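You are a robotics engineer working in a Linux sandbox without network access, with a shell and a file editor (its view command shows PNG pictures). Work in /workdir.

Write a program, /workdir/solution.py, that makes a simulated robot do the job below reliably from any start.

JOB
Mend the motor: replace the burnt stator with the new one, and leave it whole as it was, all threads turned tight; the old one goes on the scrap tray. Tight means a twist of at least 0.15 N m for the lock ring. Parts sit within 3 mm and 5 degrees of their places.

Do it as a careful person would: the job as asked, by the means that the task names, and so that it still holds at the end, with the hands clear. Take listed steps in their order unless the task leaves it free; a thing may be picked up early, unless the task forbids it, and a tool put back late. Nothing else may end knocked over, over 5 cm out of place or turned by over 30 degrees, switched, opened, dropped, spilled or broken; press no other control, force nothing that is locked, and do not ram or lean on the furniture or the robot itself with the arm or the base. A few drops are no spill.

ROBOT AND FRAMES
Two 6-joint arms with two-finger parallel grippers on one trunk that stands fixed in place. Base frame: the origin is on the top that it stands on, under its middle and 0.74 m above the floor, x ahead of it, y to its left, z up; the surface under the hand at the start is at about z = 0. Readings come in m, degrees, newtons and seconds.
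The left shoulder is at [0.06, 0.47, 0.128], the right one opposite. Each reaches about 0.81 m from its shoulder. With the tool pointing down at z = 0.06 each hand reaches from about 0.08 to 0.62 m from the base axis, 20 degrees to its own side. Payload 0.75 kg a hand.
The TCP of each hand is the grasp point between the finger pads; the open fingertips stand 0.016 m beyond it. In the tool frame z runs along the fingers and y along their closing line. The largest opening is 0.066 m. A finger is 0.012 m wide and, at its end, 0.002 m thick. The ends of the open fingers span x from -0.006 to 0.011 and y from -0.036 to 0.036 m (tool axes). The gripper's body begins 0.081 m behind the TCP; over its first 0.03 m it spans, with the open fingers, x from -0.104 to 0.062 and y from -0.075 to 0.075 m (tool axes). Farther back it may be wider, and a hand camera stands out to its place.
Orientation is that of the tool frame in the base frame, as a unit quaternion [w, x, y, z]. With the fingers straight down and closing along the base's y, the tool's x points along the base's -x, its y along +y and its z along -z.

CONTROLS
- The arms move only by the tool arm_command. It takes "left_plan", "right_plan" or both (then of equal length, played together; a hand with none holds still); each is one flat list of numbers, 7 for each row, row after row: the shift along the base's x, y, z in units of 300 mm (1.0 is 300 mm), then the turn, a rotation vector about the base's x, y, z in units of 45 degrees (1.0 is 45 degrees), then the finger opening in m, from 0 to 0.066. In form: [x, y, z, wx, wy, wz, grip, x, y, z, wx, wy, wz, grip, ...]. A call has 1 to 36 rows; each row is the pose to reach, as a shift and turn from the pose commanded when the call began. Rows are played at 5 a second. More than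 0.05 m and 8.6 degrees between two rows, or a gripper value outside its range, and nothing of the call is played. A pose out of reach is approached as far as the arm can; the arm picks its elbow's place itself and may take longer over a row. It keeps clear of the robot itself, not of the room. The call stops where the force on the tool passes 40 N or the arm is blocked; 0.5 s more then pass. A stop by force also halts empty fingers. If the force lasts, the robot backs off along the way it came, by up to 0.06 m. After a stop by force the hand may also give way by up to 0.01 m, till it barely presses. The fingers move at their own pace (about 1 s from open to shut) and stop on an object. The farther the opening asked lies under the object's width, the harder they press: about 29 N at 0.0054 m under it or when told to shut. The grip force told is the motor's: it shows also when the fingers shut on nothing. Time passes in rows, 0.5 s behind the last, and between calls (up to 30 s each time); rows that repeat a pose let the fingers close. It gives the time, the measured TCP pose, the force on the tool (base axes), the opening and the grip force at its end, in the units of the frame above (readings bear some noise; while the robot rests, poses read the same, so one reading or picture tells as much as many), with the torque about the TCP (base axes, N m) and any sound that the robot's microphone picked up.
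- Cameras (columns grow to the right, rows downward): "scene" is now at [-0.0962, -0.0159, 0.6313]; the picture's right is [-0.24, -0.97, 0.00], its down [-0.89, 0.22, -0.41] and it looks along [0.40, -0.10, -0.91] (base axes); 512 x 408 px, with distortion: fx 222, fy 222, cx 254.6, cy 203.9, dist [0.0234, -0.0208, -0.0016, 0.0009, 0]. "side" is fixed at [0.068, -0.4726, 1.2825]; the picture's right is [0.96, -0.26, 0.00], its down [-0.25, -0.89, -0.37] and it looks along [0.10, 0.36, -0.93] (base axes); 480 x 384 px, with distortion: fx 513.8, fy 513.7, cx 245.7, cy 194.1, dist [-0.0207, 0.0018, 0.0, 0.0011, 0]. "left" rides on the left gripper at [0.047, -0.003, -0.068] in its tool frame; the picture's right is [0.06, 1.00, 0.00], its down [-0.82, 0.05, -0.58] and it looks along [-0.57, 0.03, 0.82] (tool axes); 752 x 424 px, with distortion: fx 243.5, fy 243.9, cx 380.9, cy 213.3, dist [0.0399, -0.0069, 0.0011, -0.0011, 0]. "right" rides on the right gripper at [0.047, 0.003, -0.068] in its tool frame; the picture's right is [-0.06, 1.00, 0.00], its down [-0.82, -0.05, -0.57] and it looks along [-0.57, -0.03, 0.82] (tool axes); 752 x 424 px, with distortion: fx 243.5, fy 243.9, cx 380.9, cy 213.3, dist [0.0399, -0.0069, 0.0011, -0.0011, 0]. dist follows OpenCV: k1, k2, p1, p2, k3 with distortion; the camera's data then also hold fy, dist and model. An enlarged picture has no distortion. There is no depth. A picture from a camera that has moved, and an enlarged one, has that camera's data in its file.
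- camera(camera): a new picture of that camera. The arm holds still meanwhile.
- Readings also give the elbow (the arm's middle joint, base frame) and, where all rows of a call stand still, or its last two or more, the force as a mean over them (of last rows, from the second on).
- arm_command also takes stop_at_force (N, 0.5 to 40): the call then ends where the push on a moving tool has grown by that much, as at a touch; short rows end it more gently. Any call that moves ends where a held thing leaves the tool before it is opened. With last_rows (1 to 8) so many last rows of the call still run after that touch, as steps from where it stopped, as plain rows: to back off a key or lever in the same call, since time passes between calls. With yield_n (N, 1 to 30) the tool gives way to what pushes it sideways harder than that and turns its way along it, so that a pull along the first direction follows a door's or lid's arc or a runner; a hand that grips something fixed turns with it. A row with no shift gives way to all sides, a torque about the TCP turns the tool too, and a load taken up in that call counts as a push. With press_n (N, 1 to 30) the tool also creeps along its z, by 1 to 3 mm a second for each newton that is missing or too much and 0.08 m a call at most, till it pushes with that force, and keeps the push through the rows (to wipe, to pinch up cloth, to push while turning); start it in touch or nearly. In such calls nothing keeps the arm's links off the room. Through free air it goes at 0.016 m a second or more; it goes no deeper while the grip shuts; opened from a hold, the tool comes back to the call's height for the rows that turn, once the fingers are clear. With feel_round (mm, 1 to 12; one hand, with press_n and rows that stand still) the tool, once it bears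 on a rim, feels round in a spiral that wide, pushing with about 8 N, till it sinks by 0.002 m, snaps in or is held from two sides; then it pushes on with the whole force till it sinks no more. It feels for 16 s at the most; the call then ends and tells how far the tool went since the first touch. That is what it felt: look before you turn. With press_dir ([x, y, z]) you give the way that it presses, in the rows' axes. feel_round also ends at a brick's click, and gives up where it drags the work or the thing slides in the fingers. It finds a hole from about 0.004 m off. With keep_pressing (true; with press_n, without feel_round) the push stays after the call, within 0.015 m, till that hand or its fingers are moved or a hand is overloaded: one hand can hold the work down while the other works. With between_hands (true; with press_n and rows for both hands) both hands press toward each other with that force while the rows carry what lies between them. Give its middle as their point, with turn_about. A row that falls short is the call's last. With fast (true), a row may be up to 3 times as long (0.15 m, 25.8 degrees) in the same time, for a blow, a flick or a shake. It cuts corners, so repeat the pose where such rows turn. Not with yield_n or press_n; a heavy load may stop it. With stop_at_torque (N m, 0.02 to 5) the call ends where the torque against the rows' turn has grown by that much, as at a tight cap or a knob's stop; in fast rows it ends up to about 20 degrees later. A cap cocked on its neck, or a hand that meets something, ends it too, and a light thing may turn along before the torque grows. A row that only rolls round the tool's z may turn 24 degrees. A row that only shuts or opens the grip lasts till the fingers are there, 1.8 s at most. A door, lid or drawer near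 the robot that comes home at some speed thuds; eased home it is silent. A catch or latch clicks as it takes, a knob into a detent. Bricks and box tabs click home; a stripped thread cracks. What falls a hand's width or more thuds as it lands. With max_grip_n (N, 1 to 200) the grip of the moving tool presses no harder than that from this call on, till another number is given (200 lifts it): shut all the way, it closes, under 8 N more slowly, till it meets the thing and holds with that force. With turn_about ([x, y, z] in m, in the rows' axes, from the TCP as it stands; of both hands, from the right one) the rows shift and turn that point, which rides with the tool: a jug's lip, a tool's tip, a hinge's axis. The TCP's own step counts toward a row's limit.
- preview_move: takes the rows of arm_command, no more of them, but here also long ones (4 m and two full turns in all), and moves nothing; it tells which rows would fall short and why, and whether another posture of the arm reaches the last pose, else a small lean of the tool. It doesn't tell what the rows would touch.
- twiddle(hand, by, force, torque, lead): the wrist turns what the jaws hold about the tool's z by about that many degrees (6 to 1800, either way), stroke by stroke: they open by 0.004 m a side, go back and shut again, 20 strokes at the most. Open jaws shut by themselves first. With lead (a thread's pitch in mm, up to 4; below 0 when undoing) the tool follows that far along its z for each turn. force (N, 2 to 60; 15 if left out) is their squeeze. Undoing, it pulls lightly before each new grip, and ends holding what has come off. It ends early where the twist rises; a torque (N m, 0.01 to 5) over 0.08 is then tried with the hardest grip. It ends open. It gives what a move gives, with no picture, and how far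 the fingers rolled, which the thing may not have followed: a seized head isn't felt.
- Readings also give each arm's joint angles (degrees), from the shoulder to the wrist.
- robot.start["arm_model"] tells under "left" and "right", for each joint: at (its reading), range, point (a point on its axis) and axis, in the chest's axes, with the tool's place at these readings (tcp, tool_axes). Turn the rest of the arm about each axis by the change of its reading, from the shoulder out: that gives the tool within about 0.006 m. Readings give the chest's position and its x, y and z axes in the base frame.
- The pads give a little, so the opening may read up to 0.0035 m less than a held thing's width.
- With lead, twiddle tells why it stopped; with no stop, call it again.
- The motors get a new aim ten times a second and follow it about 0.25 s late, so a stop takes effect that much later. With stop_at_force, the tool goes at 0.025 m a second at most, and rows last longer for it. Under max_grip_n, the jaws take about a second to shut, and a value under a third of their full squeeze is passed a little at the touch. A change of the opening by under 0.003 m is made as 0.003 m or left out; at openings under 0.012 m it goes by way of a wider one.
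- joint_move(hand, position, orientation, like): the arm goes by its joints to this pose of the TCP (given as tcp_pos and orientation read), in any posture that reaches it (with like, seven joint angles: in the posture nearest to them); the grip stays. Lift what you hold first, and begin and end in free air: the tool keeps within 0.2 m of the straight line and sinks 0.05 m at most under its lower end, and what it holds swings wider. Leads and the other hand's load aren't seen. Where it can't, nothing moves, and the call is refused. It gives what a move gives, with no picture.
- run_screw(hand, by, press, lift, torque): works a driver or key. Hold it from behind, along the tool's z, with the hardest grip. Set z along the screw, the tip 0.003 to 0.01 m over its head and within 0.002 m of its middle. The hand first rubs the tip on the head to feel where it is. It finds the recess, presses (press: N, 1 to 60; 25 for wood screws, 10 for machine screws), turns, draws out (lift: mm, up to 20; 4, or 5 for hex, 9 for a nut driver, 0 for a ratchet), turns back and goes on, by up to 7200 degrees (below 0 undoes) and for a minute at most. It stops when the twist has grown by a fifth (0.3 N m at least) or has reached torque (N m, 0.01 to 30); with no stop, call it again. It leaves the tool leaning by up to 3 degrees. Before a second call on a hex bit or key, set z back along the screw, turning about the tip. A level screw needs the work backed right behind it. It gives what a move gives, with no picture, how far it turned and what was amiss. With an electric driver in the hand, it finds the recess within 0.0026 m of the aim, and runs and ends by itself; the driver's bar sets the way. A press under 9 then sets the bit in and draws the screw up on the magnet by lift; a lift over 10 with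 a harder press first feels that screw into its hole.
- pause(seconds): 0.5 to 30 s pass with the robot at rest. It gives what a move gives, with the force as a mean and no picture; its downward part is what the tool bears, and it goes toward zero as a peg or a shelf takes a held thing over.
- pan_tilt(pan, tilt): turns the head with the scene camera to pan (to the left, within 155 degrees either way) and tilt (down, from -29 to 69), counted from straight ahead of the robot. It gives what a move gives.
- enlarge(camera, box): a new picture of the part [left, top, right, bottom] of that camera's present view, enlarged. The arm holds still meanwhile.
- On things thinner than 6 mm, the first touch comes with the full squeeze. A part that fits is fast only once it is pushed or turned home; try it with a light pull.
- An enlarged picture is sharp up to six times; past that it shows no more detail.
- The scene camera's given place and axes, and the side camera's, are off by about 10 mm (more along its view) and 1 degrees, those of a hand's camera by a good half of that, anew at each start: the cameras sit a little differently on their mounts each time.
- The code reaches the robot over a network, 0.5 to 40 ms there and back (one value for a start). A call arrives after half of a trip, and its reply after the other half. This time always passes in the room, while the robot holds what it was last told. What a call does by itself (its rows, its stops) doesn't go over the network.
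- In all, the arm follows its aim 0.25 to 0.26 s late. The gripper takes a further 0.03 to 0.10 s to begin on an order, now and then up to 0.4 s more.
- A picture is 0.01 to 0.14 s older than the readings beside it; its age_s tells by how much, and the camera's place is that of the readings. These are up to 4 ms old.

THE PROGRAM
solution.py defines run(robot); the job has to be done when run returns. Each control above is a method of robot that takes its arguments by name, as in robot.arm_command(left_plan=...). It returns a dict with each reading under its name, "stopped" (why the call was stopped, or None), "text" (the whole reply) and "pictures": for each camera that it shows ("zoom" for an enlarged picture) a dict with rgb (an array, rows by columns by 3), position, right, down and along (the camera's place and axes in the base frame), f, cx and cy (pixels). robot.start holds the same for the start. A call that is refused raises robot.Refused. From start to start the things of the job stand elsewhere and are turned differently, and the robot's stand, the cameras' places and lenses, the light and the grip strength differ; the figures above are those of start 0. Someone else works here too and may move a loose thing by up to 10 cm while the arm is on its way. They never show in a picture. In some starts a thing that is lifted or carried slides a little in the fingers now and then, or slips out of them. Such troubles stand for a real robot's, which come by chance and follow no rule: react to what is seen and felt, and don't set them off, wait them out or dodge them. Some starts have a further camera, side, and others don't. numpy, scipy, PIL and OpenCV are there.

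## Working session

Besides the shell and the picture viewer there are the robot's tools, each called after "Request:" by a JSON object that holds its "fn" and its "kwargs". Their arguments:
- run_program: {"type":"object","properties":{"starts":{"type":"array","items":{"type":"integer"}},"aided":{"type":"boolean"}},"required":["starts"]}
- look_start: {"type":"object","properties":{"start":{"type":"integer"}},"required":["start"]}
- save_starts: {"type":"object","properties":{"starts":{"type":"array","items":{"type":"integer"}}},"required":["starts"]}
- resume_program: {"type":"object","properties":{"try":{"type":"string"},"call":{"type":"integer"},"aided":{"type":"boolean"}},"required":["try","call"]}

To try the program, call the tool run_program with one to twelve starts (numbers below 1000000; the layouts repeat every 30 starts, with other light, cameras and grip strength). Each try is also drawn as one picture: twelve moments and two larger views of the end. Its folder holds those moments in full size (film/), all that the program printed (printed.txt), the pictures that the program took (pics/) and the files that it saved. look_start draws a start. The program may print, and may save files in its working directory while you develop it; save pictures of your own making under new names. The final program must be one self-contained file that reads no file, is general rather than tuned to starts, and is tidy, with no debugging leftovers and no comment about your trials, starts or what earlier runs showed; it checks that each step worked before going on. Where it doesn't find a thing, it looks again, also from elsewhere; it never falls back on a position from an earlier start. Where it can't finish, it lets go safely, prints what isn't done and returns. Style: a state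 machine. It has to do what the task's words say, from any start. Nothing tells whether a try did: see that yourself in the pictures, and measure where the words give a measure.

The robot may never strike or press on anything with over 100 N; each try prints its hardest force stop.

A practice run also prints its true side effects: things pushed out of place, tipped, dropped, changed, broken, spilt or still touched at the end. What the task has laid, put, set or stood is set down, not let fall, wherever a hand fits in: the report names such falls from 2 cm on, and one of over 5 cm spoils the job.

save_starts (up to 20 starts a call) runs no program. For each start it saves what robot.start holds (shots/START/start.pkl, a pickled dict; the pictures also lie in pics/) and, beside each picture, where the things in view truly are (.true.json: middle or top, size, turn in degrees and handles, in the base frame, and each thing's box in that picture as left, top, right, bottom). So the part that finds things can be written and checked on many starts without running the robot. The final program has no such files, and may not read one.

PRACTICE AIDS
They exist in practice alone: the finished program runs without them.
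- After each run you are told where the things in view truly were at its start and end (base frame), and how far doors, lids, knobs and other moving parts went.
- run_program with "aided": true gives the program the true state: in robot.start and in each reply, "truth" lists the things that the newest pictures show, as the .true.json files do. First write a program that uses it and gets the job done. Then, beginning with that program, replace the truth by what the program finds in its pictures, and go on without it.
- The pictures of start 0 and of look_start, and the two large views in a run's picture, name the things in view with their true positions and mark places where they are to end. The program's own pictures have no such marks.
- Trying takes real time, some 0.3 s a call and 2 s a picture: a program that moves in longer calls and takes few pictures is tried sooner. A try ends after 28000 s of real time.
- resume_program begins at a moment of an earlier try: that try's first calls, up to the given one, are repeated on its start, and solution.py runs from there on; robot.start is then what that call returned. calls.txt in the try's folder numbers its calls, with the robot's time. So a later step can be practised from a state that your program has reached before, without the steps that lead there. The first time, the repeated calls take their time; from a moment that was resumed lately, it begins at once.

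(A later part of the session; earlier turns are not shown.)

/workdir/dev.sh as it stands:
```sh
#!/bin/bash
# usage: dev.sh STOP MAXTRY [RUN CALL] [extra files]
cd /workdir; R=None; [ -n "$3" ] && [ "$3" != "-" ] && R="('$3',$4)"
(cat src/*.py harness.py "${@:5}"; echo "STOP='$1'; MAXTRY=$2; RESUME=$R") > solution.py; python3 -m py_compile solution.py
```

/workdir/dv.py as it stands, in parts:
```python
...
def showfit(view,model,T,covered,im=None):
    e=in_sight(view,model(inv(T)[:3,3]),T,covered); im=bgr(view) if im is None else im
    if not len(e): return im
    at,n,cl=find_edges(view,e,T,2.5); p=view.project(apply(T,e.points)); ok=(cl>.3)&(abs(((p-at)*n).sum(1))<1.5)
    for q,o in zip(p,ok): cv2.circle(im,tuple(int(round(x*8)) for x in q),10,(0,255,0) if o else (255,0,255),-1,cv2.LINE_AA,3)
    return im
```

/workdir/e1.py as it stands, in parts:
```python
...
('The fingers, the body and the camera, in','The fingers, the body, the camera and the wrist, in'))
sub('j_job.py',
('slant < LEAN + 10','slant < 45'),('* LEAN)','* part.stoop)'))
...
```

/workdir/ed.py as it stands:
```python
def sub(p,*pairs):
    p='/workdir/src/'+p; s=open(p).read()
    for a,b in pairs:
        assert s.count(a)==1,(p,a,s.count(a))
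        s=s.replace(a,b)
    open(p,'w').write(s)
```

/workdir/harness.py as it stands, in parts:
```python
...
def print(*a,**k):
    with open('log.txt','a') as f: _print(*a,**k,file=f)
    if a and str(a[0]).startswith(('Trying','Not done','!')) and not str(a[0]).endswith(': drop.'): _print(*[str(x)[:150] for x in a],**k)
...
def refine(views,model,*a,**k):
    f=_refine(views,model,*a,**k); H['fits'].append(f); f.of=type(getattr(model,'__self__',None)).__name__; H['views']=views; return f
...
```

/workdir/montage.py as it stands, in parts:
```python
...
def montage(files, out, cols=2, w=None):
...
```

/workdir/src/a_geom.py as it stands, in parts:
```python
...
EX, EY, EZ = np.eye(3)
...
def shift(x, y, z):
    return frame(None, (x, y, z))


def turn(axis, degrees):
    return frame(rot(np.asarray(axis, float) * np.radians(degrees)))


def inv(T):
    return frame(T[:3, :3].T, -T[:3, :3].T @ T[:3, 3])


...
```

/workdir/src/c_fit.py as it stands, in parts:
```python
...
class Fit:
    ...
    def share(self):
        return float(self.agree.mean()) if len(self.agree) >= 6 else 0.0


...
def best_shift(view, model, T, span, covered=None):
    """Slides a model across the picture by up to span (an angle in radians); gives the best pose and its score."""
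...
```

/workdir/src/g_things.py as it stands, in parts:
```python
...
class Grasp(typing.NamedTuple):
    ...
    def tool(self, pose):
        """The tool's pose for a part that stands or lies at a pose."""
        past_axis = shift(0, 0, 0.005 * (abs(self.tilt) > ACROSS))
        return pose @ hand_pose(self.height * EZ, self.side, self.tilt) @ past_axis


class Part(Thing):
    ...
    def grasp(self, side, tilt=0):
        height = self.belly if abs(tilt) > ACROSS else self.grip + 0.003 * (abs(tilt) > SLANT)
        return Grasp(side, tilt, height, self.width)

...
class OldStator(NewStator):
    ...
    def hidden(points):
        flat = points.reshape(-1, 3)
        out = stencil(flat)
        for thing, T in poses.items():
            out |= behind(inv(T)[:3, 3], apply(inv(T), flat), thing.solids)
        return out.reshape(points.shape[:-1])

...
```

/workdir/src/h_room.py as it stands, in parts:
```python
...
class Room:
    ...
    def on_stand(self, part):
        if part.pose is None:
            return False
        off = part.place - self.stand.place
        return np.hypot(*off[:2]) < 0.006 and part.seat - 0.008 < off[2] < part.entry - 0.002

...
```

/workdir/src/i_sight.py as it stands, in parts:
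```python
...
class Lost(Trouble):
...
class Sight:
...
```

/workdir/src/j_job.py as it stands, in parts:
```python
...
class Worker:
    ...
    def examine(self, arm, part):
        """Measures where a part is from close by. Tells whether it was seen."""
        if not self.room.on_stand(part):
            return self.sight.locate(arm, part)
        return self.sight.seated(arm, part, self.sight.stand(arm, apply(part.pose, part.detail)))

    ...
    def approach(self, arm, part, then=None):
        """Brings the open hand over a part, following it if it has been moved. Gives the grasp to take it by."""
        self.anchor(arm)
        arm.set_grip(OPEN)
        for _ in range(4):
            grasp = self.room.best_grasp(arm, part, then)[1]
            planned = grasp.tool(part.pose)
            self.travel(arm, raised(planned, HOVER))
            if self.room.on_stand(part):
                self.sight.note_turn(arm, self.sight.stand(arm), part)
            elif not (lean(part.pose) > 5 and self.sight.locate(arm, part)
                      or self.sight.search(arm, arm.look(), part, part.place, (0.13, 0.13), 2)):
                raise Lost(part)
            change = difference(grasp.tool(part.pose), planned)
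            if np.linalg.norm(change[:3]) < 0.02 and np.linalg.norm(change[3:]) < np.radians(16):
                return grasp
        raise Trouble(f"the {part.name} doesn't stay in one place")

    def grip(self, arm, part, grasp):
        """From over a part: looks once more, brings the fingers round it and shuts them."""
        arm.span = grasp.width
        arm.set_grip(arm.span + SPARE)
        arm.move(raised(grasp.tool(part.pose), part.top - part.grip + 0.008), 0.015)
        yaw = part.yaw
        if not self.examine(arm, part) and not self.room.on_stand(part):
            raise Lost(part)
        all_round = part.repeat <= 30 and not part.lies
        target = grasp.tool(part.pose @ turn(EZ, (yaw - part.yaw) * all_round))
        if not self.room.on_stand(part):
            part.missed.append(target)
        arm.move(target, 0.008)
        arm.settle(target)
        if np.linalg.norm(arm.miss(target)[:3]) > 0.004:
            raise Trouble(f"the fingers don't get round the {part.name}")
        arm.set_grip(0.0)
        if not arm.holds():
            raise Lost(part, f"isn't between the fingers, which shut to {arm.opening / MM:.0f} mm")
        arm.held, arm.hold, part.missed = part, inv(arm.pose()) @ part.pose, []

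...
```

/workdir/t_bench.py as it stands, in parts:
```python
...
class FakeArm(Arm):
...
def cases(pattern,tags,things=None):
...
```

View /workdir/v/a.png

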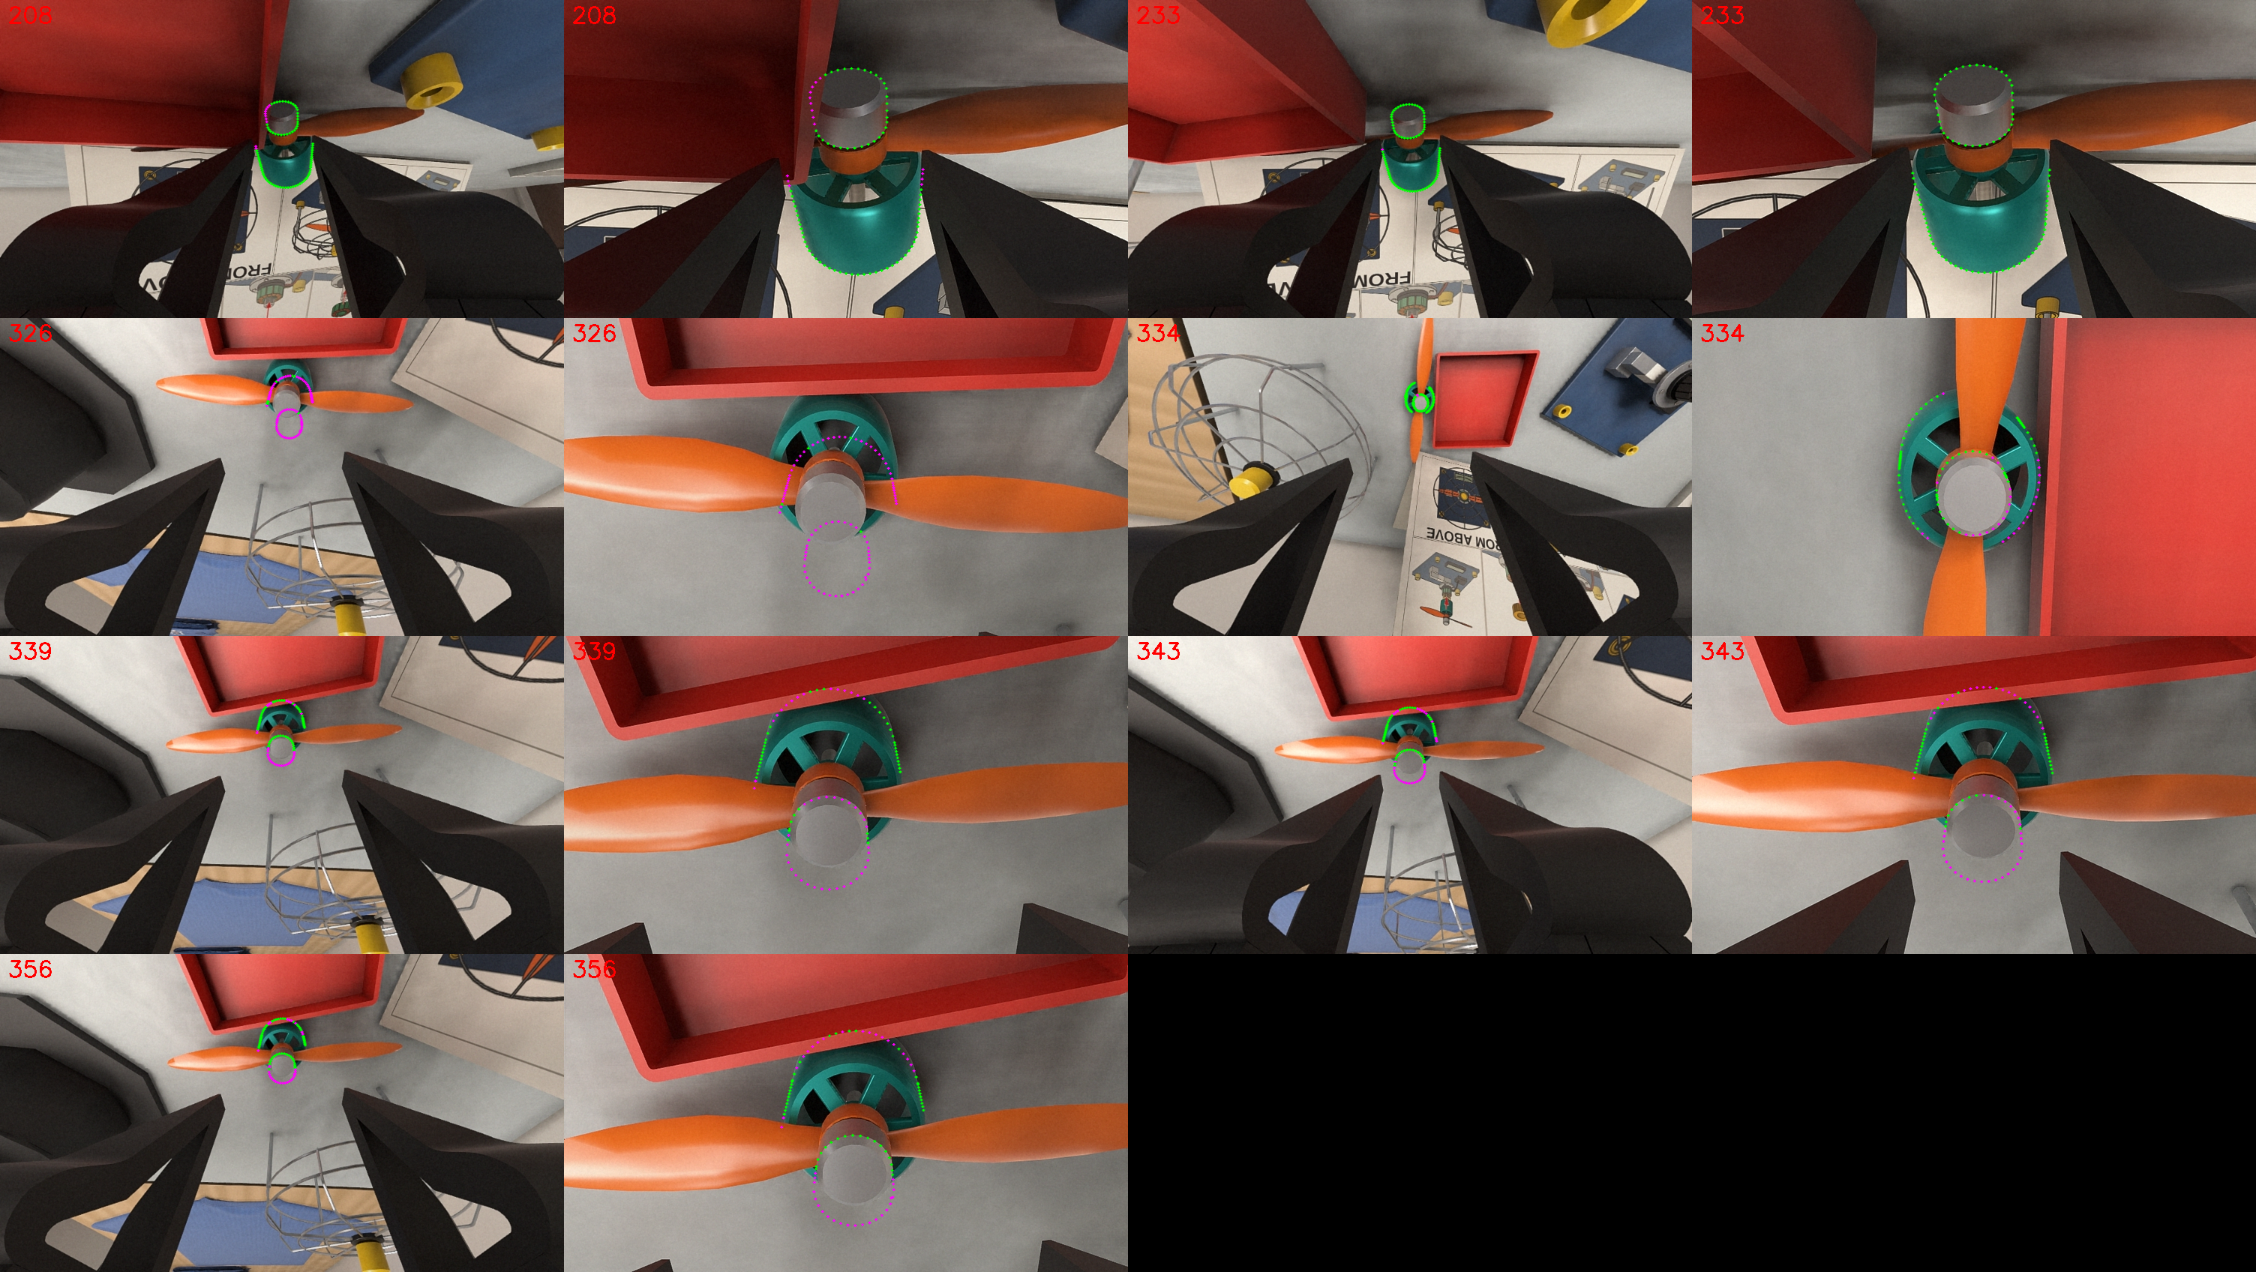

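```bash
cd /workdir && cat src/b_view.py src/c_fit.py; cat t_bench.py; sed -n 55,85p src/h_room.py | head -0; sed -n 36,62p src/h_room.py
```

```text
# ---------------------------------------------------------------- pictures

class View:
    """A picture with its lens, its camera's nominal place, and colour maps."""

    def __init__(self, picture):
        self.rgb = np.asarray(picture["rgb"], np.float32)[..., :3]
        self.height, self.width = self.rgb.shape[:2]
        self.focal = np.array([picture["f"], picture.get("fy", picture["f"])], float)
        self.centre = np.array([picture["cx"], picture["cy"]], float)
        self.dist = np.array(picture.get("dist", np.zeros(5)), float)
        axes = np.array([picture["right"], picture["down"], picture["along"]], float).T
        u, _, vt = np.linalg.svd(axes)
        self.pose = frame(u @ vt, picture["position"])
        self.maps = {}

    def project(self, points):
        """Pixels of points given in the camera's frame."""
        points = np.asarray(points, float)
        depth = np.maximum(points[..., 2], 1e-3)
        x, y = np.clip(points[..., 0] / depth, -2.2, 2.2), np.clip(points[..., 1] / depth, -2.2, 2.2)
        k1, k2, p1, p2, k3 = self.dist
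        r2 = x * x + y * y
        s2 = np.minimum(r2, 3.5)
        gain = 1 + s2 * (k1 + s2 * (k2 + s2 * k3))
        xd = x * gain + 2 * p1 * x * y + p2 * (r2 + 2 * x * x)
        yd = y * gain + p1 * (r2 + 2 * y * y) + 2 * p2 * x * y
        return np.stack([xd, yd], -1) * self.focal + self.centre

    def rays(self, pixels):
        """Directions, in the camera's frame and of depth 1, through pixels."""
        pixels = np.asarray(pixels, float)
        ray = np.concatenate([(pixels - self.centre) / self.focal, np.ones(pixels.shape[:-1] + (1,))], -1)
        for _ in range(6):
            ray[..., :2] += (pixels - self.project(ray)) / self.focal
        return ray

    def inside(self, pixels, margin=2.0):
        return ((pixels[..., 0] > margin) & (pixels[..., 0] < self.width - 1 - margin)
                & (pixels[..., 1] > margin) & (pixels[..., 1] < self.height - 1 - margin))

    def map(self, name):
        """How strongly each pixel has a colour, roughly independent of brightness."""
        if name not in self.maps:
            r, g, b = np.moveaxis(cv2.GaussianBlur(self.rgb, (0, 0), 0.7), -1, 0)
            level = (r + g + b) / 3 + 25
            self.maps[name] = {
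                "any": lambda: 2 * np.sqrt(np.stack([r, g, b], -1) / 255 + 0.02),
                "yellow": lambda: (np.minimum(r, 1.3 * g) - b) / level,
                "blue": lambda: (b - r) / level - 0.5 * np.sqrt(level / 255),
                "teal": lambda: (np.minimum(g, 1.25 * b) - r) / level,
                "green": lambda: (g - r) / level,
                "orange": lambda: np.clip(np.minimum(r - g, 1.5 * (g - b)) / level, 0, 0.5),
                "copper": lambda: np.sqrt(r / 60),
                "coil": lambda: (np.minimum(np.maximum(r, g), 1.5 * g) - b) / level,
                "red": lambda: (r - 1.5 * g) / level,
                "dark": lambda: -np.sqrt(np.maximum(np.maximum(r, g), b) / 255) * 1.5,
            }[name]().astype(np.float32)
        return self.maps[name]

    def sample(self, image, pixels):
        flat = np.asarray(pixels, np.float32).reshape(-1, 2)
        rows = np.resize(flat, (len(flat) // 1024 + 1, 1024, 2))
        out = cv2.remap(image, rows, None, cv2.INTER_LINEAR, borderMode=cv2.BORDER_REPLICATE)
        return out.reshape(-1, *image.shape[2:])[:len(flat)].reshape(pixels.shape[:-1] + image.shape[2:])


class Stencil:
    """Directions in which a camera's view is blocked. Called with points of its frame, it tells which lie there."""

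    SCALE, SIZE = 400, 1600

    def __init__(self):
        self.canvas = np.zeros((self.SIZE, self.SIZE), np.uint8)

    def spots(self, points):
        return np.round(points[..., :2] / np.maximum(points[..., 2:], 1e-3) * self.SCALE + self.SIZE / 2).astype(np.int32)

    def fill(self, corners):
        cv2.fillPoly(self.canvas, [self.spots(corners)], 1)

    def stroke(self, points, radius):
            if min(a[2], b[2]) > 0.01:
                width = int(2 * self.SCALE * radius / min(a[2], b[2])) + 4
                cv2.line(self.canvas, self.spots(a).tolist(), self.spots(b).tolist(), 1, width)

    def __call__(self, points):
        index = np.clip(self.spots(points), 0, self.SIZE - 1)
        return self.canvas[index[..., 1], index[..., 0]] > 0

# ---------------------------------------------------------------- fitting a model's edges to pictures

class Edges:
    """Points on a model's edges: place, direction, the way to the inside, and the inside's colour.

    The colour "any" takes an edge of any colours; "wire" is the middle line of a wire of some radius.
    """

    def __init__(self, points=(), along=(), inward=(), colour=""):
        self.points = np.asarray(points, float).reshape(-1, 3)
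        self.along = np.broadcast_to(np.asarray(along, float).reshape(-1, 3), self.points.shape)
        self.inward = np.broadcast_to(np.asarray(inward, float).reshape(-1, 3), self.points.shape)
        self.colour = np.full(len(self.points), colour, "U10")
        self.radius = np.zeros(len(self.points))

    def __len__(self):
        return len(self.points)

    def __add__(self, other):
        both = Edges()
        both.__dict__ = {k: np.concatenate([v, other.__dict__[k]]) for k, v in self.__dict__.items()}
        return both

    def __getitem__(self, keep):
        part = Edges()
        part.__dict__ = {k: v[keep] for k, v in self.__dict__.items()}
        return part

    def seen(self, view, T):
        """Pixels of the points and the picture's normals there, which point to the inside."""
        at = view.project(apply(T, self.points))
        tangent = unit(view.project(apply(T, self.points + 1e-4 * self.along)) - at)
        normal = tangent[:, ::-1] * (1, -1)
        side = ((view.project(apply(T, self.points + 1e-4 * self.inward)) - at) * normal).sum(1)
        return at, normal * np.where(side < 0, -1, 1)[:, None]


def line(a, b, inward, colour, count):
    a, b = np.asarray(a, float), np.asarray(b, float)
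    return Edges(a + (np.arange(count)[:, None] + 0.5) / count * (b - a), unit(b - a), inward, colour)


def circle(radius, z, colour, count=36, middle=(0, 0)):
    angle = (np.arange(count) + 0.5) * 2 * np.pi / count
    out = np.stack([np.cos(angle), np.sin(angle), 0 * angle], 1)
    return Edges(radius * out + (middle[0], middle[1], z), np.cross(EZ, out), -out, colour)


def wire(edges, radius):
    edges.radius[:] = radius
    return edges


def outline(eye, radius, low, high, colour, count, middle=(0, 0), bevel=0.0):
    """The silhouette of an upright cylinder as seen from the eye."""
    foot = np.array([middle[0], middle[1], 0.0])
    off = (eye - foot) * (1, 1, 0)
    edges = Edges()
    for z, sign in ((high, 1), (low, -1)):
        rim = circle(radius - bevel, z - sign * bevel, colour, count, middle)
        sight = unit(eye - rim.points)
        normal = unit(np.cross(rim.along, sight))
        normal *= np.sign((normal * (sign * EZ - rim.inward)).sum(1))[:, None]
        faces_eye = (-rim.inward * sight).sum(1) > 0
        rim.points = rim.points + bevel * normal
        edges += rim[faces_eye != ((eye[2] - z) * sign > 0)]
    if np.linalg.norm(off) > 1.05 * radius:
        half = np.degrees(np.arccos(radius / np.linalg.norm(off)))
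        for sign in (1, -1):
            out = toward(heading(off) + sign * half)
            steps = max(2, int(count * (high - low) / (8 * radius)))
            edges += line(foot + radius * out + (low + bevel) * EZ, foot + radius * out + (high - bevel) * EZ,
                          -out, colour, steps)
    return edges


def behind(eye, points, solids):
    """Which points are hidden from the eye. Solids: (x, y, radius, low, high) or (lowest corner, highest corner)."""
    hidden = np.zeros(len(points), bool)
    way = eye - points
    way[np.abs(way) < 1e-9] = 1e-9
    start = 0.0012 / np.linalg.norm(way, axis=1)
    for solid in solids:
        if len(solid) == 2:
            ends = (np.asarray(solid, float)[:, None] - points) / way
            enter, leave = ends.min(0).max(1), ends.max(0).min(1)
        else:
            x, y, radius, low, high = solid
            ends = (np.array([[low], [high]]) - points[:, 2]) / way[:, 2]
            off = points[:, :2] - (x, y)
            a, b = (way[:, :2] ** 2).sum(1), (off * way[:, :2]).sum(1)
            root = np.sqrt(np.maximum(b * b - a * ((off ** 2).sum(1) - radius ** 2), 0))
            enter, leave = np.maximum(ends.min(0), (-b - root) / a), np.minimum(ends.max(0), (root - b) / a)
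        hidden |= np.minimum(leave, 1) > np.maximum(enter, start) + 1e-6
    return hidden


def profile(view, image, at, normal, offsets):
    """The picture along each point's normal, smoothed a little along the edge."""
    spots, side = at[:, None] + offsets[..., None] * normal[:, None], normal[:, None, ::-1] * (1, -1)
    return sum(view.sample(image, spots + k * side) for k in (-1.5, 0, 1.5)) / 3


def edge_response(view, colour, at, normal, offsets):
    """How much the picture, at offsets along each point's normal, looks like an edge with that colour inside."""
    image = view.map(colour.lstrip("-"))
    change = profile(view, image, at, normal, offsets + 1) - profile(view, image, at, normal, offsets - 1)
    return np.linalg.norm(change, axis=2) if colour == "any" else -change if colour[0] == "-" else change


def find_edges(view, edges, T, reach):
    """For each point: the pixel where the nearest clear edge was found, the normal, and how clear it is."""
    at, normal = edges.seen(view, T)
    offsets = np.arange(-np.ceil(reach), np.ceil(reach) + 0.1, 0.5)
    response, wires = np.zeros((len(edges), len(offsets))), edges.colour == "wire"
    for colour in np.unique(edges.colour[~wires]):
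        these = edges.colour == colour
        response[these] = edge_response(view, colour, at[these], normal[these], offsets)
    if wires.any():
        half = np.maximum(edges.radius * view.focal[0] / apply(T, edges.points)[:, 2], 1.3)[wires, None]
        sides = [edge_response(view, "any", at[wires], normal[wires], offsets + k * half) for k in (-1, 1)]
        response[wires] = np.sqrt(sides[0] * sides[1])
    peak = (response[:, 1:-1] >= response[:, :-2]) & (response[:, 1:-1] > response[:, 2:])
    merit = np.sqrt(np.maximum(response[:, 1:-1], 0)) * peak * np.exp(-0.5 * (offsets[1:-1] / reach) ** 2)
    best = merit.argmax(1) + 1
    clear = np.clip((response[np.arange(len(edges)), best] - 0.03) / 0.07, 0, 1) * (merit.max(1) > 0)
    at = at + offsets[best, None] * normal
    return at + (edge_middle(view, at, normal) * ~wires)[:, None] * normal, normal, clear


def edge_middle(view, at, normal):
    """How far along the normal the raw colour is half way from one side's to the other's."""
    steps = np.arange(-3, 3.1, 0.5)
    colours = profile(view, view.rgb, at, normal, steps)
    change = colours[:, -3:].mean(1) - colours[:, :3].mean(1)
    slope = np.maximum(((colours[:, 2:] - colours[:, :-2]) * change[:, None]).sum(2), 0) ** 2 + 1e-6
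    return (slope * steps[1:-1]).sum(1) / slope.sum(1)


def nudge(T, step):
    return T @ frame(rot(step[3:]), step[:3])


def in_sight(view, edges, T, covered):
    points = apply(T, edges.points)
    pixels = view.project(points)
    keep = view.inside(pixels, 4) & (points[:, 2] > 0.02)
    return edges[keep & ~covered(points) if covered else keep]


class Fit:
    """A model's pose in the camera's frame, how much of its edges is in sight, and which of those agree."""

    def __init__(self, pose, shown, agree):
        self.pose, self.shown, self.agree = pose, shown, agree

    def share(self):
        return float(self.agree.mean()) if len(self.agree) >= 6 else 0.0


def refine(views, model, guess, slack, reaches, covered=None, prior=None):
    """Moves a model (a function of the eye's place) from a guess onto its edges in views from one camera place.

    slack: how far the prior pose may be off along and about the model's axes (m, degrees).
    reaches: how far to search in each round, as an angle in thousandths of a radian.
    """
    prior, T = guess if prior is None else prior, guess
    stiffness = 1 / np.concatenate([slack[:3], np.radians(slack[3:])]) ** 2
    shown, agree = 0.0, []
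    for reach in reaches:
        edges, found = model(inv(T)[:3, 3]), []
        for view in views:
            part = in_sight(view, edges, T, covered)
            if len(part):
                pixels = float(np.clip(reach * 0.001 * view.focal[0], 2.5, 60))
                found.append((view, part, pixels) + find_edges(view, part, T, pixels))
        if not found:
            break

        def misses(pose):
            return np.concatenate([((view.project(apply(pose, part.points)) - at) * normal).sum(1)
                                   for view, part, _, at, normal, _ in found])

        clear = np.concatenate([item[5] for item in found])
        limit = np.concatenate([np.full(len(item[1]), item[2]) for item in found])
        trust = np.concatenate([np.where((item[1].colour == "any") & (reach > 7), 0.05, 1) for item in found])
        for narrowing in (1.0, 0.7, 0.5, 0.35):
            miss = misses(T)
            J = np.stack([(misses(nudge(T, 1e-5 * e)) - miss) / 1e-5 for e in np.eye(6)], 1)
            weight = trust * clear / (1 + (miss / np.maximum(0.5 * limit * narrowing, 0.7)) ** 2) ** 2
            away = inv(prior) @ T
            normal_matrix = J.T @ (J * weight[:, None]) + np.diag(stiffness)
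            pull = J.T @ (weight * miss) + stiffness * np.concatenate([away[:3, 3], rotvec(away)])
            T = nudge(T, -np.linalg.solve(normal_matrix, pull))
        shown = max(len(item[1]) for item in found) / len(edges)
        agree = (clear > 0.3) & (np.abs(misses(T)) < 1.5)
    return Fit(T, shown, agree)


def best_shift(view, model, T, span, covered=None):
    """Slides a model across the picture by up to span (an angle in radians); gives the best pose and its score."""
    edges = in_sight(view, model(inv(T)[:3, 3]), T, covered)
    if len(edges) < 8:
        return T, 0.0
    at, normal = edges.seen(view, T)
    size = span * view.focal[0]
    shrink = max(1.0, size / 30)
    grid = np.stack(np.meshgrid(*[np.arange(-size, size + 1, shrink)] * 2), -1).reshape(-1, 2)
    score = np.zeros(len(grid))
    for colour in np.unique(edges.colour):
        if colour in ("any", "wire"):
            continue
        these = edges.colour == colour
        image = cv2.GaussianBlur(view.map(colour.lstrip("-")), (0, 0), shrink) * (-1 if colour[0] == "-" else 1)
        spots, across = at[these] + grid[:, None], 2 * shrink * normal[these]
        score += np.clip(view.sample(image, spots + across) - view.sample(image, spots - across), -0.1, 0.3).sum(1)
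    middle = apply(T, edges.points).mean(0)
    target = view.rays(view.project(middle) + grid[score.argmax()]) * middle[2]
    return shift(*(target - middle)) @ T, float(score.max() / len(edges))

from dv import *
import time, collections
class FakeArm(Arm):
    def __init__(s,l,vs): s.l,s.vs,s.name=l,vs,l['hand']
    def camera(s): return s.l['cam']
    def cover(s): return finger_cover(s.l['tic'],s.l['opening']) if s.l['tic'] is not None else Stencil()
    def closer(s,v,p): return s.vs
    def look(s): return s.vs[0]
def cases(pattern,tags,things=None):
    for run in sorted(glob.glob(pattern)):
        if not os.path.exists(run+'/rec.pkl'): continue
        fs=sorted(glob.glob(run+'/pics/*.png'))
        for l in recs(run):
            if l['tag'] in tags and l['hand']!='scene' and (not things or l['thing'] in things) and l['pre'] is not None:
                f=l['files']
                if l['tag']=='search' and len(f)>1: f=[f[0],fs[fs.index(f[0])+1]]
                room=roomof(l); th=next(t for t in room.things() if type(t).__name__==l['thing']); th.pose=l['pre'].copy()
                yield run,l,[loadview(x) for x in f],room,th
if __name__=='__main__':
    out=collections.defaultdict(list); ims=[]
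    for run,l,vs,room,th in cases(sys.argv[1],sys.argv[2].split(','),sys.argv[3:]):
        arm=FakeArm(l,vs); S=Sight(room); got=[]; note=S.note; S.note=lambda e,v,t,f:(got.append(f),note(e,v,t,f)); t0=time.time(); on=th in room.parts and room.on_stand(th); hid=S.hidden(arm,th)
        r=S.search(arm,vs[0],th,th.place,(.13,.13),1) if l['tag']=='search' else S.locate(arm,th,vs)
        sh=got[0].share() if got else 0; z=(l['cam']@got[0].pose)[2,3]*1000 if got else np.nan
        out[l['tag'],l['thing'],'stand' if on else 'table'].append(f"{sh:.2f}/{z:.1f}"+(f"<{run[-7:]}:{l['call']}>" if sh<.7 else ''))
        if sh<.7: ims.append(showfit(vs[-1],th.model,got[0].pose if got else inv(l['cam'])@th.pose,hid))
    for k,v in sorted(out.items()): print(*k,' '.join(v))
    if ims: montage(ims[:12],'v/a.png',3,500)
    return float(np.max(gaps(movers, solids), 0).min(initial=1.0))


def rise(movers, solids):
    """By how much movers have to be raised to pass over the solids."""
    beside, above, _ = gaps(movers, solids)
    return float(np.where(beside < MARGIN, MARGIN - above, 0).max(initial=0.0))


def nearby(solids, place, distance):
    return solids[np.hypot(*(solids[:, :2] - place[:2]).T) - solids[:, 2] < distance]


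def upright(T):
    return shift(*T[:3, 3]) @ turn(EZ, heading(T[:3, 0]))


def levelled(T):
    """The pose of a lying part, rolled about its axis till its x axis is level."""
    across = unit(np.cross(EZ, T[:3, 2]))
    return frame(np.column_stack([across, np.cross(T[:3, 2], across), T[:3, 2]]), T[:3, 3])


def alike(a, b):
    """Whether two poses of the tool put the fingers in about the same places."""
    return (np.linalg.norm(apply(a, TIP) - apply(b, TIP)) < 0.012
            and abs(a[:3, 1] @ b[:3, 1]) > 0.94 and a[:3, 2] @ b[:3, 2] > 0.96)
```

```bash
cd /workdir && (python3 t_bench.py 'runs/0[45][1678]_start*' search,locate Rotor > /tmp/before.txt; cat > t_e.py <<'E'
from ed import sub
sub('b_view.py',('"teal": lambda: (np.minimum(g, 1.25 * b) - r) / level,','"teal": lambda: np.maximum((np.minimum(g, 1.25 * b) - r) / level, -0.12),'))
E
python3 t_e.py; python3 t_bench.py 'runs/0[45][1678]_start*' search,locate Rotor > /tmp/after.txt); cat /tmp/before.txt; echo; cat /tmp/after.txt
```

```text
locate Rotor stand 0.94/59.9 0.94/59.8 0.99/60.3 0.99/60.4 0.89/60.5 0.91/60.4 0.97/59.9 1.00/59.8 0.94/60.2 0.90/60.1 0.94/60.0 0.93/60.1 0.96/60.4 0.97/60.3 0.92/60.2 0.89/60.1 0.98/60.1 0.99/60.1 0.87/60.2 0.89/59.9 0.97/60.2 0.94/60.6 0.96/60.2 0.96/60.2 0.97/60.3 0.96/60.2 0.98/60.3 0.96/60.3 0.97/60.4 0.97/60.3 0.94/60.2 0.94/60.1 0.98/60.2 0.00/nan<start66:75> 0.94/60.3 0.94/60.3 0.99/60.1 0.90/60.1 0.95/60.5 0.00/nan<start74:589> 0.93/60.3 0.92/60.2 0.96/60.3 0.94/60.3 0.93/60.1 0.92/60.2 0.94/60.3 0.95/60.3 0.93/60.2
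locate Rotor table 0.90/-0.5 0.84/-0.8 0.94/-1.0 0.98/-1.2 0.83/-3.8 0.88/-3.8 0.93/-1.2 0.89/-1.4 0.70/-0.2 0.71/-0.1 0.88/-1.8 0.88/-1.5 0.94/1.5 0.92/1.2 0.93/1.0 0.86/-0.1 0.97/-0.8 0.98/-0.8 0.94/0.3 0.85/0.5 0.92/-3.8 0.91/-2.1 0.90/-0.4 0.95/-0.7 0.94/-2.6 0.92/-2.1 0.85/1.4 0.86/1.1 0.89/-0.4 0.95/-0.1 0.90/-0.5 0.91/-0.7 0.86/19.6 0.94/19.2 0.89/20.6 0.87/20.8 0.87/20.7 0.88/20.8 0.85/20.8 0.88/20.7 0.89/20.8 0.87/20.9 0.88/-1.7 0.91/-1.5 0.90/-0.1 0.00/nan<start70:555> 0.92/-0.3 0.87/-0.1 0.90/-0.0 0.92/29.0 0.98/29.6 0.91/28.8 0.98/29.5 0.89/28.9 0.95/29.6 0.92/28.9 0.98/29.4 0.88/-0.7 0.00/nan<start75:524> 0.90/-0.4 0.85/-1.9 0.84/-1.8 0.99/-0.7 0.97/-0.9 0.84/-0.3 0.92/0.0 0.87/29.7 0.83/28.6 0.82/27.2 0.89/28.3 0.86/-0.3 0.00/nan<start66:157> 0.82/19.3 0.96/29.1 0.93/29.4 0.95/29.1 1.00/29.4 0.86/28.9 0.80/29.0 0.96/28.9 0.83/29.2 0.00/nan<start66:343> 0.00/nan<start66:360>
search Rotor table 0.94/2.7 0.88/3.9 0.95/-1.6 0.88/-2.4 0.86/-1.4 0.86/-0.7 0.89/3.5 0.73/5.4 0.94/1.0 0.89/-0.2 0.84/-0.6 0.62/4.4<start47:494> 0.73/-0.9 0.77/-2.3 0.84/7.0 0.84/5.5 0.81/4.3 0.72/22.9 0.74/11.3 0.00/nan<start66:115> 0.00/nan<start66:121> 0.00/nan<start66:126> 0.00/nan<start66:129> 0.00/nan<start66:137> 0.00/nan<start66:140> 0.00/nan<start66:143> 0.69/17.3<start66:152> 0.91/-1.9 0.94/1.8 0.74/-1.7 0.73/-1.4 0.76/-1.8 0.76/-0.5 0.95/0.9 0.90/-0.1 0.00/nan<start74:581> 0.00/nan<start74:593> 0.94/3.7 0.88/3.2 0.87/1.7 0.84/2.2 0.89/-0.6 0.78/-0.7 0.85/-1.1 0.87/18.9 0.85/24.9 0.00/nan<start66:326> 0.84/-3.3 0.60/8.4<start66:339> 0.84/6.0 0.62/8.5<start66:356>

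locate Rotor stand 0.93/59.8 0.93/59.8 0.98/60.3 0.99/60.4 0.89/60.5 0.91/60.4 0.97/59.8 1.00/59.8 0.94/60.2 0.90/60.1 0.94/60.0 0.93/60.1 0.96/60.3 0.97/60.3 0.92/60.2 0.89/60.1 0.98/60.0 0.99/60.1 0.87/60.2 0.89/59.9 0.97/60.2 0.94/60.6 0.96/60.2 0.96/60.2 0.97/60.3 0.96/60.1 0.98/60.2 0.96/60.2 0.97/60.3 0.97/60.3 0.94/60.2 0.94/60.1 0.98/60.2 0.00/nan<start66:75> 0.94/60.3 0.94/60.3 0.99/60.1 0.90/60.1 0.95/60.5 0.00/nan<start74:589> 0.93/60.3 0.92/60.2 0.96/60.3 0.94/60.2 0.93/60.1 0.92/60.1 0.94/60.3 0.95/60.3 0.93/60.2
locate Rotor table 0.90/-0.5 0.84/-0.8 0.94/-1.0 0.98/-1.2 0.83/-3.8 0.88/-3.8 0.93/-1.2 0.89/-1.4 0.70/-0.2 0.71/-0.1 0.88/-1.8 0.88/-1.5 0.94/1.5 0.92/1.2 0.93/1.0 0.86/-0.1 0.97/-0.8 0.98/-0.8 0.94/0.3 0.85/0.5 0.92/-3.8 0.91/-2.1 0.90/-0.4 0.95/-0.7 0.94/-2.6 0.92/-2.1 0.85/1.4 0.86/1.1 0.89/-0.4 0.95/-0.1 0.90/-0.5 0.91/-0.7 0.86/19.6 0.94/19.2 0.88/20.6 0.87/20.8 0.86/20.7 0.88/20.8 0.85/20.9 0.88/20.7 0.89/20.8 0.87/20.9 0.88/-1.7 0.91/-1.5 0.90/-0.1 0.00/nan<start70:555> 0.92/-0.3 0.87/-0.1 0.90/-0.0 0.92/29.0 0.98/29.6 0.90/28.8 0.98/29.5 0.89/28.8 0.95/29.6 0.91/28.9 0.98/29.4 0.88/-0.7 0.00/nan<start75:524> 0.90/-0.4 0.85/-1.9 0.84/-1.8 0.99/-0.7 0.97/-0.9 0.84/-0.3 0.92/0.0 0.87/29.7 0.83/28.6 0.84/27.3 0.89/28.3 0.86/-0.3 0.00/nan<start66:157> 0.83/19.2 0.95/29.1 0.92/29.4 0.95/29.1 1.00/29.4 0.84/28.9 0.80/28.9 0.96/28.9 0.83/29.2 0.00/nan<start66:343> 0.00/nan<start66:360>
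search Rotor table 0.93/3.5 0.87/3.7 0.95/-1.6 0.89/-0.8 0.86/-1.4 0.86/-0.7 0.89/3.5 0.67/5.5<start41:584> 0.94/1.0 0.89/-0.2 0.84/-0.6 0.62/4.4<start47:494> 0.73/-0.9 0.77/-2.3 0.84/7.0 0.84/5.5 0.81/4.4 0.83/20.0 0.79/11.5 0.00/nan<start66:115> 0.00/nan<start66:121> 0.00/nan<start66:126> 0.00/nan<start66:129> 0.00/nan<start66:137> 0.00/nan<start66:140> 0.00/nan<start66:143> 0.65/21.8<start66:152> 0.91/-1.9 0.94/1.8 0.74/-1.7 0.73/-1.4 0.76/-1.8 0.76/-0.5 0.95/0.9 0.90/-0.1 0.00/nan<start74:581> 0.00/nan<start74:593> 0.95/3.4 0.88/3.2 0.88/1.8 0.84/2.2 0.89/-0.6 0.78/-0.7 0.85/-1.1 0.80/17.7 0.88/24.9 0.00/nan<start66:326> 0.87/-2.6 0.00/nan<start66:339> 0.85/5.6 0.00/nan<start66:356>
```

```bash
cd /workdir && cat > t_x.py <<'E'
from t_bench import *
ims=[]
for run,l,vs,room,th in cases('runs/051_start66',('search','locate'),['Rotor']):
    if l['call'] in (326,339,343,356):
        arm=FakeArm(l,vs); hid=Sight(room).hidden(arm,th)
        for sl in (1.5,10):
          for z in (-.003,):
            T=inv(l['cam'])@shift(.3027,-.3745,z)@turn(EZ,9)
            T=best_shift(vs[-1],th.model,T,.1,hid)[0]
            f=refine(vs,th.model,T,[.02,.02,.01,sl,sl,5],[20,12,8,5,4],hid); P=l['cam']@f.pose
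            print(l['call'],sl,round(f.share(),2),P[:3,3],P[:3,2])
            ims.append(showfit(vs[-1],th.model,f.pose,hid))
montage(ims,'v/a.png',2,752)
E
python3 t_x.py; sed -n '/^def align/,/^def pattern_turn/p' src/g_things.py src/h_room.py
```

```text
326 1.5 0.45 [ 0.3018 -0.375   0.0149] [-0.0037 -0.0108  0.9999]
326 10 0.38 [ 0.3018 -0.3748  0.0159] [-0.0023 -0.04    0.9992]
339 1.5 0.31 [ 0.3016 -0.375   0.0178] [ 0.0009 -0.0114  0.9999]
339 10 0.29 [ 0.3016 -0.3747  0.0181] [ 0.0112 -0.0923  0.9957]
343 1.5 0.42 [ 0.3016 -0.3748  0.0124] [ 0.0068 -0.0127  0.9999]
343 10 0.34 [ 0.3016 -0.3746  0.0125] [ 0.0037 -0.0318  0.9995]
356 1.5 0.38 [ 0.3017 -0.3749  0.0134] [-0.0021 -0.0192  0.9998]
356 10 0.32 [ 0.3017 -0.3746  0.0153] [ 0.0021 -0.0768  0.997 ]
def align(views, camera, thing, place, stances, slack, covered=None):
    """The best fit of a thing that is near a place in about one of some stances."""
    distance = np.linalg.norm(place - camera[:3, 3])
    reach = 1000 * np.clip(0.3 * thing.mark[1], 0.005, 0.009) / distance
    tries = []
    for stance in stances:
        guess = inv(camera) @ shift(*place) @ stance
        for scale in (0.94, 1.0, 1.06):
            scaled = shift(*((scale - 1) * apply(guess, thing.mark[2] * EZ))) @ guess
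            pose, score = best_shift(views[-1], thing.model, scaled, 0.7 * thing.mark[1] / distance, covered)
            rough = refine(views[-1:], thing.model, pose, slack, [reach, reach / 2], covered, guess)
            tries.append((rough.share() + score, rough.pose, guess))
    return max((refine(views, thing.model, pose, slack, [reach, reach / 2, reach / 4, 4], covered, guess)
                for _, pose, guess in sorted(tries, key=lambda t: -t[0])[:3]), key=Fit.share)


def pattern_turn(view, part, T, covered=None):
```

View /workdir/v/a.png

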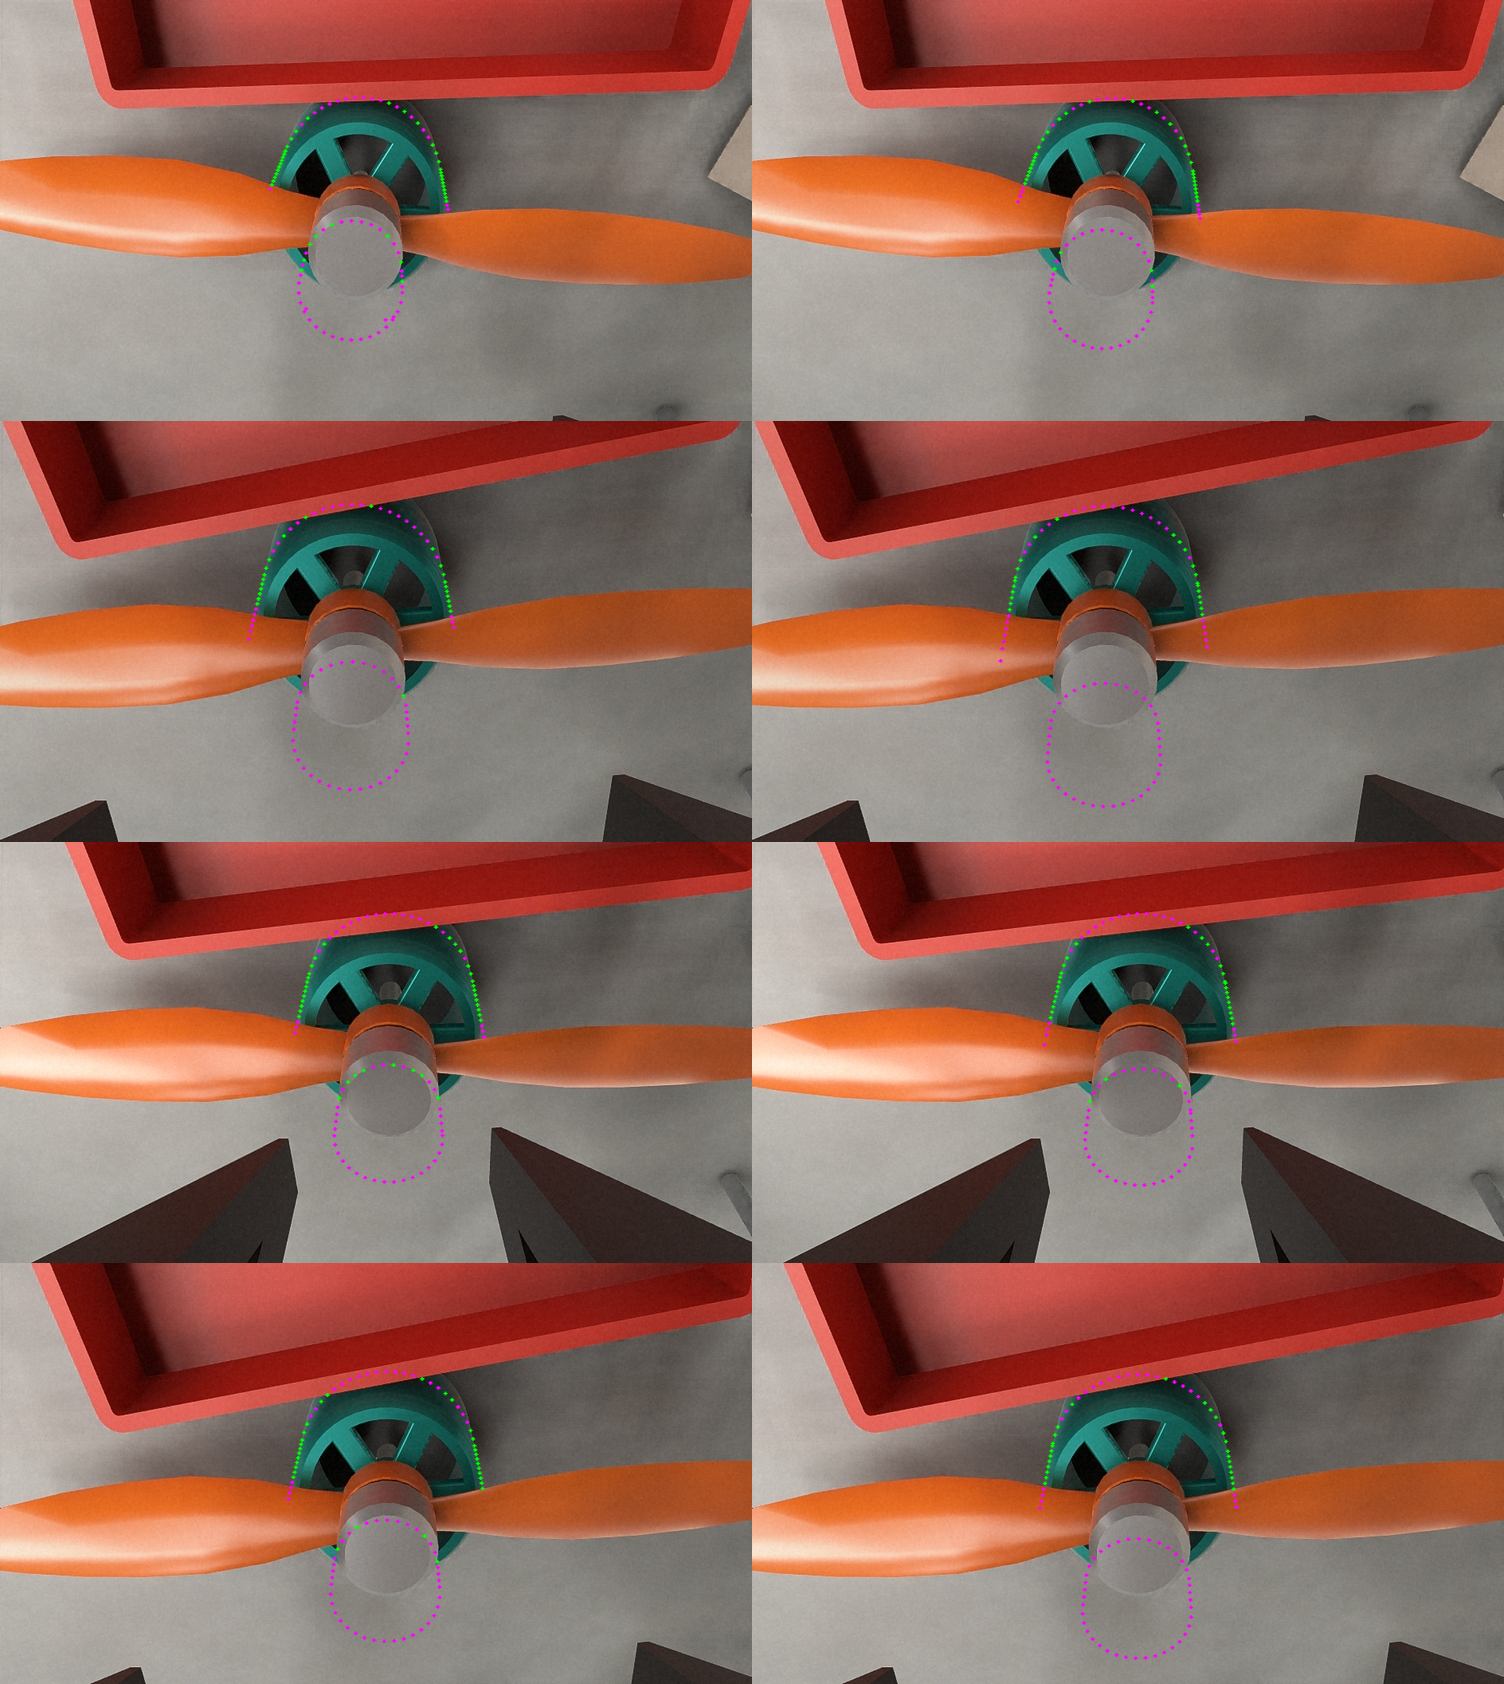

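```bash
cd /workdir && cat > t_e.py <<'E'
from ed import sub
sub('b_view.py',('"teal": lambda: np.maximum((np.minimum(g, 1.25 * b) - r) / level, -0.12),','"teal": lambda: (np.minimum(g, 1.25 * b) - r) / level,'))
sub('j_job.py',
("""(0.13, 0.13), 2)):
                raise Lost(part)
            change""","""(0.13, 0.13), 2)):
                part.missed.append(planned)
                raise Lost(part)
            change"""),
("""        yaw = part.yaw
        if not self.examine(arm, part) and not self.room.on_stand(part):
            raise Lost(part)
""","""        yaw, loose = part.yaw, not self.room.on_stand(part)
        part.missed += [grasp.tool(part.pose)] * loose
        if not self.examine(arm, part) and loose:
            raise Lost(part)
"""),
("""        if not self.room.on_stand(part):
            part.missed.append(target)
""",""))
E
python3 t_e.py; ls runs/051_start66/job*; ./dev.sh END 7 051_start66 334
```

```text
runs/051_start66/job_216_RECOVER.pkl
runs/051_start66/job_224_ROTOR_OFF.pkl
runs/051_start66/job_236_RECOVER.pkl
runs/051_start66/job_240_ROTOR_OFF.pkl
runs/051_start66/job_326_RECOVER.pkl
runs/051_start66/job_334_ROTOR_OFF.pkl
runs/051_start66/job_343_RECOVER.pkl
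runs/051_start66/job_351_ROTOR_OFF.pkl
runs/051_start66/job_360_RECOVER.pkl
runs/051_start66/job_364_LET_GO.pkl
runs/051_start66/job_366_END.pkl
```

Request:
{"fn": "resume_program", "kwargs": {"try": "051_start66", "call": 334, "aided": true}}

```text
start 66: the program ran to its end; ended at 4253 s after 1041 calls; force stops 2, the hardest at 40 N; side effects: none; picture: runs/052_start66/film.png
truly, at the start (base frame, m): thrust stand middle [0.204, -0.094, 0.043], turned -100.0 degrees; new stator middle [0.347, 0.223, 0.012], turned -73.0 degrees; propeller rotor middle [0.204, -0.094, 0.087], turned -100.0 degrees; wire guard middle [0.204, -0.094, 0.085], turned -100.0 degrees; scrap tray top [0.262, -0.298, 0.004], turned -84.0 degrees; motor leaflet middle [0.476, -0.152, 0.133], turned -92.0 degrees; scrap tray middle [0.262, -0.298, 0.014], turned -84.0 degrees; spares tray middle [0.347, 0.223, 0.007], turned -73.0 degrees
truly, at the end (base frame, m): thrust stand middle [0.204, -0.094, 0.043], turned -100.0 degrees; new stator middle [0.204, -0.094, 0.069], turned -100.0 degrees; lock ring middle [0.204, -0.094, 0.08], turned -126.0 degrees; propeller rotor middle [0.204, -0.094, 0.087], turned 80.0 degrees; wire guard middle [0.506, -0.59, 0.073], turned -25.0 degrees; burnt stator middle [0.286, -0.303, 0.012], turned -75.0 degrees; scrap tray top [0.284, -0.303, 0.004], turned -79.0 degrees; scrap tray middle [0.284, -0.303, 0.014], turned -79.0 degrees; spares tray middle [0.347, 0.223, 0.007], turned -73.0 degrees; motor leaflet middle [0.481, -0.151, 0.133], turned -91.0 degrees
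Trying to push the guard on: the wire guard isn't seen where it was expected.
Trying to get back to a safe pose: the wire guard isn't seen anywhere.
Trying to push the guard on: the wire guard isn't seen where it was expected.
Trying to get back to a safe pose: the wire guard isn't seen anywhere.
Trying to push the guard on: the wire guard isn't seen where it was expected.
Trying to get back to a safe pose: the wire guard isn't seen anywhere.
Not done: push the guard on; take the hands away.
!== END call 1375 t=4253.4 real 5408s cpu 2874s
```

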